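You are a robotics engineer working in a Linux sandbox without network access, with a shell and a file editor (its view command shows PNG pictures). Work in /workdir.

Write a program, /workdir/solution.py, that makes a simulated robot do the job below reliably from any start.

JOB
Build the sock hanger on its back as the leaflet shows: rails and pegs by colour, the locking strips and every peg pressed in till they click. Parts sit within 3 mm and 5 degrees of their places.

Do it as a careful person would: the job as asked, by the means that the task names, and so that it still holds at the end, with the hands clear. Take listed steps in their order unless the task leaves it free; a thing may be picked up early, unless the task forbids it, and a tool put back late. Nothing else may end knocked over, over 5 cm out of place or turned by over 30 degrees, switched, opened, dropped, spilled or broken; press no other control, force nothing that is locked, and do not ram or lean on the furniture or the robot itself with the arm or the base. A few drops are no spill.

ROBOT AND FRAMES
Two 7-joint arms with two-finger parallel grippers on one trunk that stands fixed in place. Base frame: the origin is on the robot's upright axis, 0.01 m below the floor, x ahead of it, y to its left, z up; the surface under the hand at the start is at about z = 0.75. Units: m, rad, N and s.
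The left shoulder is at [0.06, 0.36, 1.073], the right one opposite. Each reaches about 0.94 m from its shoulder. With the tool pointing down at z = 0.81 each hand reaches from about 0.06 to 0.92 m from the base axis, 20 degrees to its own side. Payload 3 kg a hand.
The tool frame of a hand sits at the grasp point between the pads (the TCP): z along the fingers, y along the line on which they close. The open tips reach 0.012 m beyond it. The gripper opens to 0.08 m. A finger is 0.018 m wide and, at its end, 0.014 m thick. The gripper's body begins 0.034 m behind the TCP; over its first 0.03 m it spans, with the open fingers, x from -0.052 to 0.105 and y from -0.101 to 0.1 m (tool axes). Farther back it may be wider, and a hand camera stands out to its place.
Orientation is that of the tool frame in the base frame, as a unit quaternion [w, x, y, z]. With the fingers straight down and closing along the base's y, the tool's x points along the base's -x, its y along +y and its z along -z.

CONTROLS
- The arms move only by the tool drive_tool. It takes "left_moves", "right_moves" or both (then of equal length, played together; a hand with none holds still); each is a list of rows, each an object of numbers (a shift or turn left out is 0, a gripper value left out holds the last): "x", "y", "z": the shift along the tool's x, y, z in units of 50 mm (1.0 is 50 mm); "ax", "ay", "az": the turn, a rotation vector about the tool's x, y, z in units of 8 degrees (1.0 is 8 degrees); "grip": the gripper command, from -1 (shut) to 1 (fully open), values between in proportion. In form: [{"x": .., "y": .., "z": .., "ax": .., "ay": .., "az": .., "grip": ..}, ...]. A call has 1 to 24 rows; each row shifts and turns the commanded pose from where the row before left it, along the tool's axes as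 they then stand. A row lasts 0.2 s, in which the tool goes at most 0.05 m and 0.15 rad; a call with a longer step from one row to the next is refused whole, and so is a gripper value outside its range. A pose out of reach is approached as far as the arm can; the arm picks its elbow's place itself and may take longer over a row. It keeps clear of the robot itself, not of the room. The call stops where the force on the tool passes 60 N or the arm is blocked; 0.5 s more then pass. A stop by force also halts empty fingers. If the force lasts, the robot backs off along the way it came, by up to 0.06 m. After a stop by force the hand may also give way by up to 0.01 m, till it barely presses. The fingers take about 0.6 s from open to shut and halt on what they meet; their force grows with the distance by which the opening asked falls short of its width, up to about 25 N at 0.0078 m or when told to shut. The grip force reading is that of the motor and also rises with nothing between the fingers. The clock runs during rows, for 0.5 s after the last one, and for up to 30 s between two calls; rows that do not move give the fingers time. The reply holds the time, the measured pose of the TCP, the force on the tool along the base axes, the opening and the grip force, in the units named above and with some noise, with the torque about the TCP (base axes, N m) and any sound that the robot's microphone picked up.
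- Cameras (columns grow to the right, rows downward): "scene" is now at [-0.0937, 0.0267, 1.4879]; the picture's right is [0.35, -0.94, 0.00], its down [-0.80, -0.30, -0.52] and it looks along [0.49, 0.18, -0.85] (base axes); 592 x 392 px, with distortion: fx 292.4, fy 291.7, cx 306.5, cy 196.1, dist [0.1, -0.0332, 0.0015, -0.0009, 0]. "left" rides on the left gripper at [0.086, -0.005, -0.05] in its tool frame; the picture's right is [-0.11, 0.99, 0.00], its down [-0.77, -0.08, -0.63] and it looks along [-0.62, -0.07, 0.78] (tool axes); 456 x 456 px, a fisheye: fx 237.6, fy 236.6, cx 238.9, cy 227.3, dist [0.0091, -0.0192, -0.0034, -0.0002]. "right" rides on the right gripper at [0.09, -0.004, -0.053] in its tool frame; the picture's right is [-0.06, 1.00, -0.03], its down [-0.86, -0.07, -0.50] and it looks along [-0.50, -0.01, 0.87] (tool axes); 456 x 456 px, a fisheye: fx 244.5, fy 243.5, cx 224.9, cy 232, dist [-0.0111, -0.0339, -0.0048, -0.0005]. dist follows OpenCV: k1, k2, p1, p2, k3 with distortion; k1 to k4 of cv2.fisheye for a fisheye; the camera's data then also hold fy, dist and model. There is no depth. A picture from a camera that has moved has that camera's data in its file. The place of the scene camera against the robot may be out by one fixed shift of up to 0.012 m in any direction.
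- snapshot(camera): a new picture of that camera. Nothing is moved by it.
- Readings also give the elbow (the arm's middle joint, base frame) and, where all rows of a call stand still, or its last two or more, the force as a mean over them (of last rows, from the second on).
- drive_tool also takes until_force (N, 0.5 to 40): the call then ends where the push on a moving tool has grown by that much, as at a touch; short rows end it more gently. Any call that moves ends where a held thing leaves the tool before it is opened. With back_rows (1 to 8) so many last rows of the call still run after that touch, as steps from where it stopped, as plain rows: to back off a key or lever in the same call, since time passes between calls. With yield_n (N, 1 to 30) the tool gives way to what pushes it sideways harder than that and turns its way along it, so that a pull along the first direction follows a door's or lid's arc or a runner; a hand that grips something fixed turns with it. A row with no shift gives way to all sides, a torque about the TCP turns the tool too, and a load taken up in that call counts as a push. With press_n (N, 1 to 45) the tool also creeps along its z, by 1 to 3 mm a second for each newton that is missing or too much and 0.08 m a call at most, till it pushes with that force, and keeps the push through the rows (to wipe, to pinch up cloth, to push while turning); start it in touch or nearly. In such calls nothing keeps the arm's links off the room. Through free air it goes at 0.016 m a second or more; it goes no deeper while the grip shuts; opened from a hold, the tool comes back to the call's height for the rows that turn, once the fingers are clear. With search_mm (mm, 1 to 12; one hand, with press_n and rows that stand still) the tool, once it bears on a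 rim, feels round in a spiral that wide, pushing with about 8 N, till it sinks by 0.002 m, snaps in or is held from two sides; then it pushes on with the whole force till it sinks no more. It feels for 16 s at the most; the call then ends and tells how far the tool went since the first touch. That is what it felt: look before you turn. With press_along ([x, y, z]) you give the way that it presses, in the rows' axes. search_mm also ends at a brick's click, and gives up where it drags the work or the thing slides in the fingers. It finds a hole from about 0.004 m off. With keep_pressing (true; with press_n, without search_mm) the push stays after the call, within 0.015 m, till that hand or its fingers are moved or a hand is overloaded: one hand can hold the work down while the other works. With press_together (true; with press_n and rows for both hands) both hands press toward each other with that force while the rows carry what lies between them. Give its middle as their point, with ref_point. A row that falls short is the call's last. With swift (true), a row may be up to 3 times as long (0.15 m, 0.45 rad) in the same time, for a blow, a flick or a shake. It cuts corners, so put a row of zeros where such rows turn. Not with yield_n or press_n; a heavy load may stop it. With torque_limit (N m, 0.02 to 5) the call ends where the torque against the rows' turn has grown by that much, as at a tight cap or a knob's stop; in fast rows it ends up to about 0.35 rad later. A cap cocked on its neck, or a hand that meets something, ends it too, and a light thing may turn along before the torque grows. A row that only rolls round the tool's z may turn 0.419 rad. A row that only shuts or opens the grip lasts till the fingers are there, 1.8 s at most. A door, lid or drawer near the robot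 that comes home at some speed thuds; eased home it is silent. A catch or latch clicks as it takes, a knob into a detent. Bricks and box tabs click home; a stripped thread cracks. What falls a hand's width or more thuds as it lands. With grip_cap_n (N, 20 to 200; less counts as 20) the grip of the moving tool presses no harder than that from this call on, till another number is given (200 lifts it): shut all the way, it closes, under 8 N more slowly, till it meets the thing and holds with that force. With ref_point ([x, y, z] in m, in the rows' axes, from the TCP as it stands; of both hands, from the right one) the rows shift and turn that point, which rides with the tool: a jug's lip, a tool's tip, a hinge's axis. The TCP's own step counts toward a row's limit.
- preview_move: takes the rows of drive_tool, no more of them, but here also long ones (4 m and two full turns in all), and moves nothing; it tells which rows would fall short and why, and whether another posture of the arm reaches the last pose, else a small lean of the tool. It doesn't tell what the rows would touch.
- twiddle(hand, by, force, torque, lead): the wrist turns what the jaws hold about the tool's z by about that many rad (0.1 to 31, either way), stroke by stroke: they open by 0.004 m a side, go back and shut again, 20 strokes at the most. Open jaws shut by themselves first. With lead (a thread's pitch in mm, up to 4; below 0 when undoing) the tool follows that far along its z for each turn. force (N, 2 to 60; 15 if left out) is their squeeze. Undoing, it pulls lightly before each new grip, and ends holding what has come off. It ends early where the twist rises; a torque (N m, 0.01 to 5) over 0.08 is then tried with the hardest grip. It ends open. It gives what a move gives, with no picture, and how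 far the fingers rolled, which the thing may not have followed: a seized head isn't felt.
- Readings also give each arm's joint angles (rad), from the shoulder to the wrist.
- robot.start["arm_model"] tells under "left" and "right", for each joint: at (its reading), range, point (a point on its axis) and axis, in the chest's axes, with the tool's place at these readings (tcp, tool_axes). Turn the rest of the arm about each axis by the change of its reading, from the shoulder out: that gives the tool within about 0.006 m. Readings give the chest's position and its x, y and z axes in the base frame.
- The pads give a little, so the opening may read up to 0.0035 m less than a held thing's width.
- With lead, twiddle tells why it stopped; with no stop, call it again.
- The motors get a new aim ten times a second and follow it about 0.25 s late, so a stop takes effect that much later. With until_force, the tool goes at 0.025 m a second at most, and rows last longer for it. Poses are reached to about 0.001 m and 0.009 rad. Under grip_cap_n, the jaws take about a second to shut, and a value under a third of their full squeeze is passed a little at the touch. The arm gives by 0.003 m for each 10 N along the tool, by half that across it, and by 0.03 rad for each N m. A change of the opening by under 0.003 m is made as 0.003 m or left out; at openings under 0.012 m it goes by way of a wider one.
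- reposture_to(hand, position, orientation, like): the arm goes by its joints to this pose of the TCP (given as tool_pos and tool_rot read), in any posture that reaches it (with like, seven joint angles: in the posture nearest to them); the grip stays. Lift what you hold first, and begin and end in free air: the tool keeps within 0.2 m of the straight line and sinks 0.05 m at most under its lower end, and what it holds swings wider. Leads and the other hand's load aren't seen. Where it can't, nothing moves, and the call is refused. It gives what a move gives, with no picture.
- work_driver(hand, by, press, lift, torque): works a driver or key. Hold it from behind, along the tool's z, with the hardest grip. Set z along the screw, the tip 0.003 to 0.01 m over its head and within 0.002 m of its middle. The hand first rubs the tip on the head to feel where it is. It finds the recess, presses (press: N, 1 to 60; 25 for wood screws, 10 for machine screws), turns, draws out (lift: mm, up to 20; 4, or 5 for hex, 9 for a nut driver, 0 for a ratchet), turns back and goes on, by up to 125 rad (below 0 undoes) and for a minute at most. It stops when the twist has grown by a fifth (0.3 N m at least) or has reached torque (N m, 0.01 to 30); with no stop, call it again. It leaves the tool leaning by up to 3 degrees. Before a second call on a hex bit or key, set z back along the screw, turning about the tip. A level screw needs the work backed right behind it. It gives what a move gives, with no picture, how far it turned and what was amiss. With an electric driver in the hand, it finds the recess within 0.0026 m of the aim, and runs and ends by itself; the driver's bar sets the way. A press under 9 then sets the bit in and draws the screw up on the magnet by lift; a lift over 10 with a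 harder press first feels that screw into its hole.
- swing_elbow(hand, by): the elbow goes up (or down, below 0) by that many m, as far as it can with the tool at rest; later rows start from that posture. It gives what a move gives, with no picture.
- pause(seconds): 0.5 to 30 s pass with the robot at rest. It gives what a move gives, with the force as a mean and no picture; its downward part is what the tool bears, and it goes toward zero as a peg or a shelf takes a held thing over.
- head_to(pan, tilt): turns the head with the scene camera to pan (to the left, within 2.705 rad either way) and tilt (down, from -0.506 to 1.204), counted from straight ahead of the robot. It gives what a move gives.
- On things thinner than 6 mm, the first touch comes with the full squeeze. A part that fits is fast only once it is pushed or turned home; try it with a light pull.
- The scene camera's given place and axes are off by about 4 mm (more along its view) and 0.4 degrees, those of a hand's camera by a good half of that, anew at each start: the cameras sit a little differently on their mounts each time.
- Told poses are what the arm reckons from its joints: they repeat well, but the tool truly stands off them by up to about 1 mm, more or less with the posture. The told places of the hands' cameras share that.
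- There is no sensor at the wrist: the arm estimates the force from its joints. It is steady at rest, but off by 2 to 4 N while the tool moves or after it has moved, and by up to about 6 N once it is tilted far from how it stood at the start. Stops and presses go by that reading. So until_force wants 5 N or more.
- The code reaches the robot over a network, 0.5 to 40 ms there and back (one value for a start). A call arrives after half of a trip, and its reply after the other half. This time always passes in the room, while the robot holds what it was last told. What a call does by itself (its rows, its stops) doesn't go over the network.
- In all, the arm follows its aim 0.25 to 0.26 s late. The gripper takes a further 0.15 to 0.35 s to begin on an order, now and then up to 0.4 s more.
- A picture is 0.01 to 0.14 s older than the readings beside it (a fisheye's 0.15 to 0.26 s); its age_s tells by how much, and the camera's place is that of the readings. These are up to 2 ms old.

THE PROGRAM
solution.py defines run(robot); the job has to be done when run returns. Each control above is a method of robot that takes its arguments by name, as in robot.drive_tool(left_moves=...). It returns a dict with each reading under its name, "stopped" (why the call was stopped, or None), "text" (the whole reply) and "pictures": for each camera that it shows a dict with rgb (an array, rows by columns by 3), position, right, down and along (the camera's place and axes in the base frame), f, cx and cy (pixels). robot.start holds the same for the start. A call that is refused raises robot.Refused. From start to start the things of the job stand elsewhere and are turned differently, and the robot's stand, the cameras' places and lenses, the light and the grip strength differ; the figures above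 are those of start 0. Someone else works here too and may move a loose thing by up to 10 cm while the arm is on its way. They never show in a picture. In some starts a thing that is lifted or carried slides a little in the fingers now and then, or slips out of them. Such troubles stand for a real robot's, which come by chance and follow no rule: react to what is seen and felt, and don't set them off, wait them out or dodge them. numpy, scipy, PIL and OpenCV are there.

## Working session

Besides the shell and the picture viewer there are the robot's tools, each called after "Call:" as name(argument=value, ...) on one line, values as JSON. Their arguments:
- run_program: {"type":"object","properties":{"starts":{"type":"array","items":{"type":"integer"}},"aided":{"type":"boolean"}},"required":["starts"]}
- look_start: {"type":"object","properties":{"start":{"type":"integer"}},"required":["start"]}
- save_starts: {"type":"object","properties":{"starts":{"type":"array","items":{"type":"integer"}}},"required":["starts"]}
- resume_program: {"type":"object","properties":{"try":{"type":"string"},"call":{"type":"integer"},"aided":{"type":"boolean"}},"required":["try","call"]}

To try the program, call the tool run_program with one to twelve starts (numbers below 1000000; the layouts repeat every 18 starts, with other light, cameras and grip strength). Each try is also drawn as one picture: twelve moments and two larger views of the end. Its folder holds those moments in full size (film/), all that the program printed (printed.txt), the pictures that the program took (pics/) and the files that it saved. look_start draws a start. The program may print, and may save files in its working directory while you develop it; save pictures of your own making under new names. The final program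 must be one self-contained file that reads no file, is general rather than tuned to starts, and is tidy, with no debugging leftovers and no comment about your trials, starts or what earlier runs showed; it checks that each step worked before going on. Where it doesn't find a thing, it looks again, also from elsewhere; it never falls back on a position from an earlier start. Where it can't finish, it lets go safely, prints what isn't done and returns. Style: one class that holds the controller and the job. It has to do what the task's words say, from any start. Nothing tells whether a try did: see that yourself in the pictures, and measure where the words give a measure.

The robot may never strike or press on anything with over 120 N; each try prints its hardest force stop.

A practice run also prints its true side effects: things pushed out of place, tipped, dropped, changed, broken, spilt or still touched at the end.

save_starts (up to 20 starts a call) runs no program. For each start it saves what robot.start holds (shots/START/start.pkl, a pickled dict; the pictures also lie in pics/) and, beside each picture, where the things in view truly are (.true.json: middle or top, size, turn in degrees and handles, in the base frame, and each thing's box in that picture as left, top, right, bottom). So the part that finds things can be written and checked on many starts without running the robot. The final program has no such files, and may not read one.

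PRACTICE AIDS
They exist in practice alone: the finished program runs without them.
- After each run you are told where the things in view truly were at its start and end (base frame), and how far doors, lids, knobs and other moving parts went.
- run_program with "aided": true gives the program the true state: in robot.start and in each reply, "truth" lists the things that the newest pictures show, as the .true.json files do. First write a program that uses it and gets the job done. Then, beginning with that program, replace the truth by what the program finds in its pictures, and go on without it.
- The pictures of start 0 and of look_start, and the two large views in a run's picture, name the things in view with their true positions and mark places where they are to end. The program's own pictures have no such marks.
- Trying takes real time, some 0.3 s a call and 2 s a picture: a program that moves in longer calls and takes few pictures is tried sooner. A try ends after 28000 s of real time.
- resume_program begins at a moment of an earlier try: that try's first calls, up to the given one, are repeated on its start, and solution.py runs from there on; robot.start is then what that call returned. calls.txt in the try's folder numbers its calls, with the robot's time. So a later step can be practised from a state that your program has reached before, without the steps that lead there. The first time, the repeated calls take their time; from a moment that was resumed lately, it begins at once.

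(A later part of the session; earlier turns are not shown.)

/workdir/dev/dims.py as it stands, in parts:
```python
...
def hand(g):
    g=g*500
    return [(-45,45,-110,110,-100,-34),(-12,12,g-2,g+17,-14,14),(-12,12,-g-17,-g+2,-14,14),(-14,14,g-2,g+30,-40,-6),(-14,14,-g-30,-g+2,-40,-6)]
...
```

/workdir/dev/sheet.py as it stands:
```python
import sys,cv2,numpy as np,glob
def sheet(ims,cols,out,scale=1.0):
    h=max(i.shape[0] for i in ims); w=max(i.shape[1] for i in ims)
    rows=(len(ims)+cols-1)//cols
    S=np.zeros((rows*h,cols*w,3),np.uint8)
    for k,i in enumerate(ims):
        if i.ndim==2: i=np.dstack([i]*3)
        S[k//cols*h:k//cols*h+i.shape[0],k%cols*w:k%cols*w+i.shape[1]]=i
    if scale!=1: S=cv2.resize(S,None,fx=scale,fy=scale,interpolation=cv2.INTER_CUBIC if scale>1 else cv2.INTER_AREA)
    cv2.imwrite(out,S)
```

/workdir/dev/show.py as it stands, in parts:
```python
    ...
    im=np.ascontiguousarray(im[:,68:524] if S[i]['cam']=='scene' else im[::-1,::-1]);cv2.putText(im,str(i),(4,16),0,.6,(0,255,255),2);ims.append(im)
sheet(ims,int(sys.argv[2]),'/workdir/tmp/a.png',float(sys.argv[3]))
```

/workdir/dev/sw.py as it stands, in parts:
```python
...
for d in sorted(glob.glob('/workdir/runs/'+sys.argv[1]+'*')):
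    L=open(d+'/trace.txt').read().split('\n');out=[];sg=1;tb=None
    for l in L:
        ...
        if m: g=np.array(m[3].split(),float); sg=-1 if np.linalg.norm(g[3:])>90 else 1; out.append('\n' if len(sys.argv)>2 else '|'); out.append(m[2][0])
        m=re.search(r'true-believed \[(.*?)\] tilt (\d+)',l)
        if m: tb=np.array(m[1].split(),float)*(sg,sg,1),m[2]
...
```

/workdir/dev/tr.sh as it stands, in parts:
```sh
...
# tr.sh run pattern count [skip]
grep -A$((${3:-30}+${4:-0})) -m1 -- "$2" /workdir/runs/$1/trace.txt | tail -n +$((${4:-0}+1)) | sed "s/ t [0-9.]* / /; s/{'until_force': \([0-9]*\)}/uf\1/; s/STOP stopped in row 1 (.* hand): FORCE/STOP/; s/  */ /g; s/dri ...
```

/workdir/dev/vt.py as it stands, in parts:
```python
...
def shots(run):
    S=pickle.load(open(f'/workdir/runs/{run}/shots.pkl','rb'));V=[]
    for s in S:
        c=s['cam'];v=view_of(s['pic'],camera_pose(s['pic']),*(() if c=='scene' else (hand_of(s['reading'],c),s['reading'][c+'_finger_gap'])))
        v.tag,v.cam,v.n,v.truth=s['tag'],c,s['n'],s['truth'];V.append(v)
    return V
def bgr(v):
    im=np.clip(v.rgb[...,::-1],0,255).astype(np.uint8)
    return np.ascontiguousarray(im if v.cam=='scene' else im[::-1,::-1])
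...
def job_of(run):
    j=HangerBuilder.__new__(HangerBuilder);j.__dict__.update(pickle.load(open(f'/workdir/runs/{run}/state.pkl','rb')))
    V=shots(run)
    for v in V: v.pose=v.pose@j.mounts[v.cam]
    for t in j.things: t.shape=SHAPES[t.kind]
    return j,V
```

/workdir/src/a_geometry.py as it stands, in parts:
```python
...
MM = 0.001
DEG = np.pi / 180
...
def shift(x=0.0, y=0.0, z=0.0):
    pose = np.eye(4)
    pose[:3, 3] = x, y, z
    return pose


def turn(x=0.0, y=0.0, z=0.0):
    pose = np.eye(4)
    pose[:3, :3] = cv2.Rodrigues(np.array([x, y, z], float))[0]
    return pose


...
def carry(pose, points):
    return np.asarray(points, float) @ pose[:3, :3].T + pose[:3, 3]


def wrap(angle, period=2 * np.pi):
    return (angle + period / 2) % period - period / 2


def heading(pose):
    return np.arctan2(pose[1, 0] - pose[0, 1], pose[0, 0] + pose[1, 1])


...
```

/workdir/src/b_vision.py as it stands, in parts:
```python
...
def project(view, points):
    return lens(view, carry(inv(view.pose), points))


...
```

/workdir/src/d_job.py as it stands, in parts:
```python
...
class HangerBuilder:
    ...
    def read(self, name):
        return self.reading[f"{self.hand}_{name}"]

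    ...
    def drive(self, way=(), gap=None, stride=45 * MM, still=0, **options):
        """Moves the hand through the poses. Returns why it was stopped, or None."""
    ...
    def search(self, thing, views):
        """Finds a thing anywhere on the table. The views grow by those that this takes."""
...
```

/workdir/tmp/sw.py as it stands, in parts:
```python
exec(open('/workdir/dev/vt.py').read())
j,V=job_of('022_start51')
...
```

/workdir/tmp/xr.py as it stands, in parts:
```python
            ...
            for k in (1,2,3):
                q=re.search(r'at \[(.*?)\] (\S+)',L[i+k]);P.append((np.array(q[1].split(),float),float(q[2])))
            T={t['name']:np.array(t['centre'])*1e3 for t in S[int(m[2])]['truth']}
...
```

```bash
cd /workdir && cat > tmp/z.py <<'E'
exec(open('/workdir/dev/vt.py').read())
import re
rows=[]
for d in sorted(glob.glob('/workdir/runs/02[34]*')):
    run=d.split('/')[-1];j,V=job_of(run);L=open(d+'/trace.txt').read().split('\n');first=False
    for i,l in enumerate(L):
        if l.startswith('-- take'): first=True
        m=re.match(r'\d+ snapshot (left|right) #(\d+) line (\w+) peg',l)
        if m and first and 'fit' in L[i+1]:
            first=False
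            q=re.search(r'at \[(.*?)\] (\S+)',L[i+1]);v=V[int(m[2])]
            pos=np.array(q[1].split(),float)*MM
            flip=abs(wrap(float(q[2])*DEG-heading(v.hand)))>1.5
            hold=shift(*carry(inv(v.hand),pos))@turn(z=np.pi*flip)
            s=[float(x.split()[1]) for x in L[i:i+8] if x.startswith('   swing')]
            tb=[x for x in L[i-2:i] if 'true-bel' in x]
            if s: rows.append((run,v,m[3],hold,j.scale,s[0],tb[0].strip() if tb else ''))
pickle.dump(rows,open('/workdir/tmp/tips.pkl','wb'))
ims=[]
pick=[r for r in rows if abs(r[5])>2][:16]+[r for r in rows if abs(r[5])<=2][::9][:8]
for run,v,c,hold,sc,s,tb in pick:
    u=project(v,carry(v.hand@hold,[(0,0,0)]))[0];x,y=np.int32(u)
    im=np.clip(v.rgb[y-16:y+24,x-20:x+20,::-1][::-1,::-1],0,255).astype(np.uint8)
    im=cv2.resize(im,None,fx=5,fy=5,interpolation=cv2.INTER_CUBIC);cv2.circle(im,(97,117),2,(255,255,255),-1)
    cv2.putText(im,'%s %s %.1f'%(run[-2:],v.cam[0],s),(3,14),0,.5,(0,255,255),1);ims.append(im)
sheet(ims,8,'/workdir/tmp/a.png',1.0);print(len(rows))
E
python3 tmp/z.py
```

```text
91
```

View /workdir/tmp/a.png

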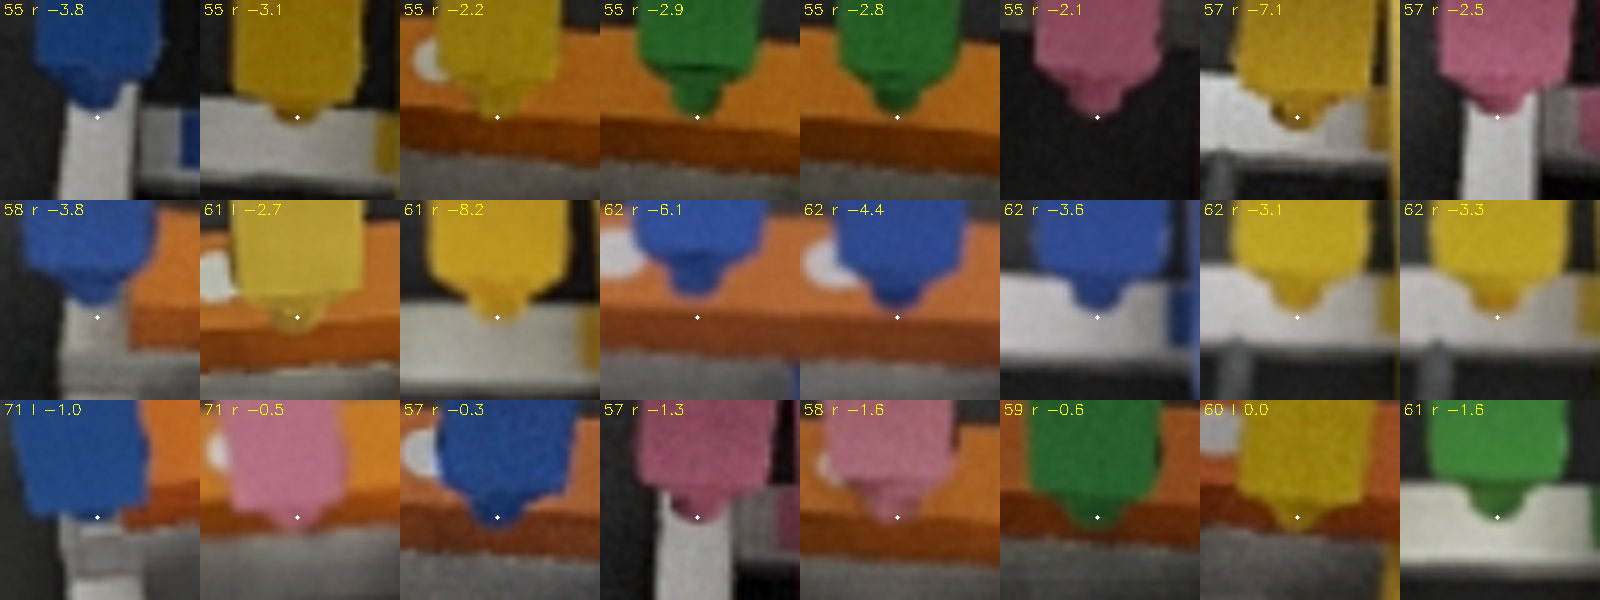

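```bash
cd /workdir && grep "^-- take orange" runs/024_start62/trace.txt | sed 's/  */ /g' | cut -c1-110; python3 dev/tr.py 024_start62 158 44 | grep -v " fit white\|hold ch" | cut -c1-120 | awk 'NR<8 || NR%2==0 || /push|fit/'; grep -B7 "pushed orange strip . .* True" runs/024_start62/trace.txt | sed 's/ t [0-9.]* / /;s/drive //' | cut -c1-130
```

```text
-- take orange strip 1 left 0.18 [ 0. 0. 14.97 0. 0. 180. ] gap 37.8 to white frame [-89.24 0. 21.81 0. 0. 90.
-- take orange strip 2 left 4.65 [100. -0. 15.97 12.56 -0. 179.56] gap 37.8 to white frame [89.24 0. 21.81 0. 
-- take orange strip 2 left 0.22 [ 0. 0. 14.97 0. 0. 180. ] gap 37.8 to white frame [89.24 0. 21.81 0. 0. 90. 
-- take orange strip 2 left 0.23 [ 0. 0. 14.97 0. 0. 180. ] gap 37.8 to white frame [89.24 0. 21.81 0. 0. 90. 
158 l 9 683.7 1.1 827.1 y -102.0 L-0.1 -8.1 F [2.0 -0.2 0.2] g19.4 24.0 
159 snapshot left #43 line orange strip 2
 fit orange strip 1 v 1 at [663.2 -97.9 810.] 78.3 d [-0.32 -0.2 -0.24 0.02 -0.03 -0.12] sup 0.80 share 0.90 n 105
 fit orange strip 1 v 1 at [663.1 -98.1 809.9] 78.3 d [-0.6 -0.21 -0.34 0.02 0.01 -0.11] sup 0.81 share 0.92 n 104
160 l 6 684.2 0.8 805.7 y -101.9 L0.1 -7.7 F [0.9 0.3 0.8] g19.4 23.7 
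161 l 2 uf7 684.5 1.1 777.8 y -102.3 L0.2 -8.2 F [0.5 -1.0 0.2] g19.4 24.3 STOP 
162 l 2 684.1 0.9 777.7 y -102.1 L0.1 -7.7 F [1.1 -0.5 4.9] g19.4 24.1 
163 l 2 684.2 1.2 777.6 y -102.1 L0.3 -8.0 F [0.5 -1.4 8.2] g19.4 23.7 
165 l 2 684.5 1.0 776.7 y -102.3 L0.2 -8.1 F [-0.4 -0.5 15.3] g19.4 24.0 
167 l 2 684.7 1.2 775.4 y -102.1 L0.3 -7.8 F [-1.2 -0.7 24.2] g19.4 23.7 
169 l 2 684.7 1.2 772.6 y -102.3 L0.0 -7.7 F [-0.1 -1.4 24.7] g19.4 24.3 
171 l 2 684.7 1.3 772.5 y -102.3 L-0.1 -7.8 F [1.5 -1.5 32.2] g19.4 24.1 
173 l 2 684.7 1.3 772.4 y -102.1 L0.0 -8.0 F [0.8 -0.3 40.8] g19.4 24.4 
175 l 2 684.6 1.3 772.4 y -102.1 L0.0 -8.0 F [2.8 -0.3 48.0] g19.4 23.8 
 pushed orange strip 2 -4.6 False first touch [0.3 0.5 0.8]
178 l 6 684.1 0.8 827.5 y -102.1 L0.4 -7.5 F [1.7 0.2 0.9] g19.4 23.9 
 fit orange strip 1 v 1 at [662.9 -99.1 811.9] 77.9 d [-1.18 0.32 2.45 0.04 -0.45 -0.19] sup 0.73 share 0.83 n 105
 fit orange strip 1 v 1 at [663. -98.5 814.4] 78.0 d [-0.61 0.33 4.97 -0.02 0.57 -0.17] sup 0.69 share 0.85 n 102
180 l 6 684.3 3.2 801.9 y -102.1 L0.0 -8.9 F [-0.1 -0.1 1.2] g19.4 24.4 
182 l 2 685.1 3.0 773.7 y -101.6 L0.0 -8.5 F [-0.3 -1.0 5.8] g19.4 23.8 
184 l 2 685.2 3.2 772.9 y -101.6 L0.2 -8.5 F [0.5 -0.2 11.5] g19.4 24.2 
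186 l 2 685.2 3.2 772.9 y -101.6 L0.2 -8.5 F [-0.1 0.9 19.8] g19.4 24.2 
188 l 2 685.3 3.1 772.8 y -102.0 L0.1 -8.3 F [-1.7 1.7 27.7] g19.4 23.8 
190 l 2 685.4 3.1 772.7 y -101.7 L0.0 -8.1 F [0.4 1.6 35.6] g19.4 24.1 
192 l 2 685.4 3.1 772.7 y -101.6 L0.1 -8.4 F [-0.9 2.5 44.2] g19.4 24.0 
194 l 5 685.2 3.2 773.3 y -101.6 L0.1 -8.4 F [-0.5 -0.8 4.1] g19.4 24.8 
 pushed orange strip 2 -1.1 False first touch [0.4 0.2 0.]
195 l 3 685.1 3.8 786.8 y -101.6 L-0.0 -8.4 F [-1.2 -0.7 -2.6] g19.4 24.1 
197 snapshot left #45 line orange strip 2
 fit orange strip 1 v 1 at [663.1 -96.9 811.1] 77.9 d [-0.3 0.8 1.31 -0.03 0.37 -0.22] sup 0.74 share 0.85 n 104
 fit orange strip 1 v 1 at [663.2 -96.2 812.8] 77.9 d [0.37 0.85 2.95 0.02 0.98 -0.22] sup 0.63 share 0.84 n 104
199 l 2 uf7 684.8 3.6 773.5 y -101.6 L0.1 -7.9 F [0.8 1.7 0.9] g19.4 24.1 STOP 
201 l 2 686.2 4.5 773.3 y -101.4 L0.2 -8.5 F [0.1 0.7 9.6] g19.4 23.6 
143 l 2  [0.488, -0.0613, 0.7755] yaw -102.0 lean 0.1 0.2 F [-0.7, 2.6, 11.1] gap 0.0194 24.3  
144 l 2  [0.4882, -0.0613, 0.7754] yaw -102.0 lean 0.2 0.1 F [-1.3, 1.7, 14.6] gap 0.0194 23.9  
145 l 2  [0.4883, -0.0613, 0.7752] yaw -102.0 lean 0.2 0.1 F [-1.3, 1.8, 19.8] gap 0.0194 24.1  
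146 l 2  [0.4885, -0.0613, 0.7744] yaw -102.0 lean 0.2 0.1 F [-2.1, 1.9, 22.2] gap 0.0192 23.8  
147 l 2  [0.4885, -0.0612, 0.7743] yaw -102.0 lean 0.2 0.1 F [-1.6, 1.2, 26.9] gap 0.019 24.4  
148 l 2  [0.4885, -0.0609, 0.7732] yaw -102.0 lean -0.0 -0.0 F [-1.3, -0.4, 28.1] gap 0.019 23.8  {'heard': 'snap'}
149 l 3  [0.4881, -0.0606, 0.7732] yaw -102.1 lean -0.0 0.2 F [-1.0, -1.2, 1.2] gap 0.019 24.1  
   pushed orange strip 1 -1.3 True first touch [-0.4  0.6  1.2]
--
607 l 2  [0.6876, -0.1033, 0.7738] yaw -102.8 lean 0.4 -0.0 F [-0.3, -0.7, 26.4] gap 0.019 24.6  
608 l 2  [0.6875, -0.103, 0.7737] yaw -102.8 lean 0.3 0.0 F [-0.4, -1.9, 28.7] gap 0.019 23.9  
609 l 2  [0.6877, -0.1028, 0.7736] yaw -102.7 lean -0.1 -0.1 F [-2.2, -0.9, 31.4] gap 0.019 24.3  
610 l 2  [0.6878, -0.1028, 0.7736] yaw -102.9 lean -0.0 -0.0 F [-0.8, -0.4, 34.2] gap 0.0192 24.0  
611 l 2  [0.6872, -0.1024, 0.7717] yaw -103.1 lean 0.4 0.1 F [-1.6, 2.2, 37.2] gap 0.0195 24.2  
612 l 2  [0.6857, -0.1007, 0.7599] yaw -103.1 lean -0.2 0.1 F [-0.8, -0.6, 23.2] gap 0.0198 23.6  {'heard': 'snap'}
613 l 3  [0.6855, -0.1002, 0.7599] yaw -103.1 lean -0.1 0.2 F [0.0, -0.7, 1.7] gap 0.0198 24.1  
   pushed orange strip 2 -13.7 True first touch [0.3 1.2 0.9]
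```

```bash
cd /workdir && cat > tmp/z.py <<'E'
exec(open('/workdir/dev/vt.py').read())
a=shots('024_start63');b=[v for v in shots('024_start60') if v.tag.startswith('lost')];c=[v for v in shots('024_start62') if v.n>176 and v.n<200]
sheet([bgr(v) for v in (a[32],a[35],b[1],c[0])],4,'/workdir/tmp/a.png',.9)
E
python3 tmp/z.py
```

```text
(no output)
```

View /workdir/tmp/a.png

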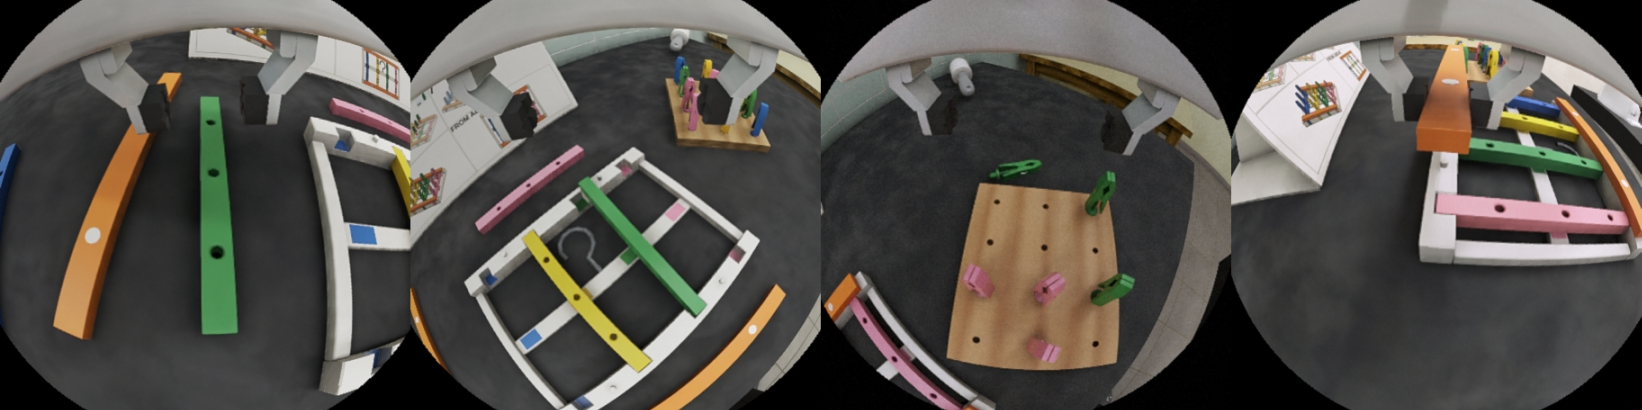

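```bash
cd /workdir && cat > tmp/ky.py <<'E'
import re,glob,numpy as np,pickle,sys
rows=[]
for d in sorted(glob.glob('/workdir/runs/'+sys.argv[1]+'*')):
    L=open(d+'/trace.txt').read().split('\n');S=pickle.load(open(d+'/shots.pkl','rb'))
    for i,l in enumerate(L):
        m=re.match(r'-- take (\w+) peg \d+ (\w+) \S+ \[(.*?)\]',l)
        if not m: continue
        seg='\n'.join(L[i:i+14]);g=np.array(m[3].split(),float)
        sn=re.search(r'snapshot \w+ #(\d+)',seg);gr=re.search(r"(\d+) drive.*grip_cap.*?\[(.*?)\] yaw (\S+) lean (\S+) (\S+)",seg);tb=re.search(r'true-believed \[(.*?)\] tilt (\d+)',seg)
        if not(sn and gr and tb): continue
        p=np.array(gr[2].split(','),float)
        T=[t for t in S[int(sn[1])]['truth'] if 'peg' in t['name'] and np.linalg.norm(np.array(t['centre'][:2])-p[:2])<.012]
        if not T: continue
        e=(T[0]['yaw']+90-float(gr[3])+90)%180-90;a=np.radians(float(gr[3]));o=np.array([[np.cos(a),np.sin(a)],[-np.sin(a),np.cos(a)]])@(np.array(T[0]['centre'][:2])-p[:2])*1e3
        rows.append((d[-2:],int(gr[1]),g[2],float(gr[5]),e,*o,T[0]['tilt'],int(tb[2])))
print(len(rows),'yaw err sd',np.std([r[4] for r in rows]),'offsets',np.std([r[5:7] for r in rows],0))
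for r in rows:
    if r[-1]>=2 or abs(r[4])>9: print('%s@%d z%.0f pitch %.0f yawerr %.0f off %.1f %.1f tilt %d>%d'%r)
E
python3 tmp/ky.py "02[234]"
```

```text
117 yaw err sd 1.7411475270872048 offsets [0.76320432 0.82403465]
51@335 z52 pitch -0 yawerr 0 off 1.0 0.8 tilt 0>2
51@474 z52 pitch -0 yawerr 2 off -0.3 -2.1 tilt 0>2
71@170 z60 pitch -0 yawerr 2 off 0.6 1.8 tilt 0>6
71@246 z60 pitch -0 yawerr 1 off -1.4 1.5 tilt 0>2
71@356 z60 pitch 0 yawerr -1 off -1.6 2.4 tilt 0>5
55@245 z45 pitch -0 yawerr 1 off -0.3 -1.2 tilt 0>6
55@445 z45 pitch 0 yawerr 0 off 0.6 -0.8 tilt 0>3
```

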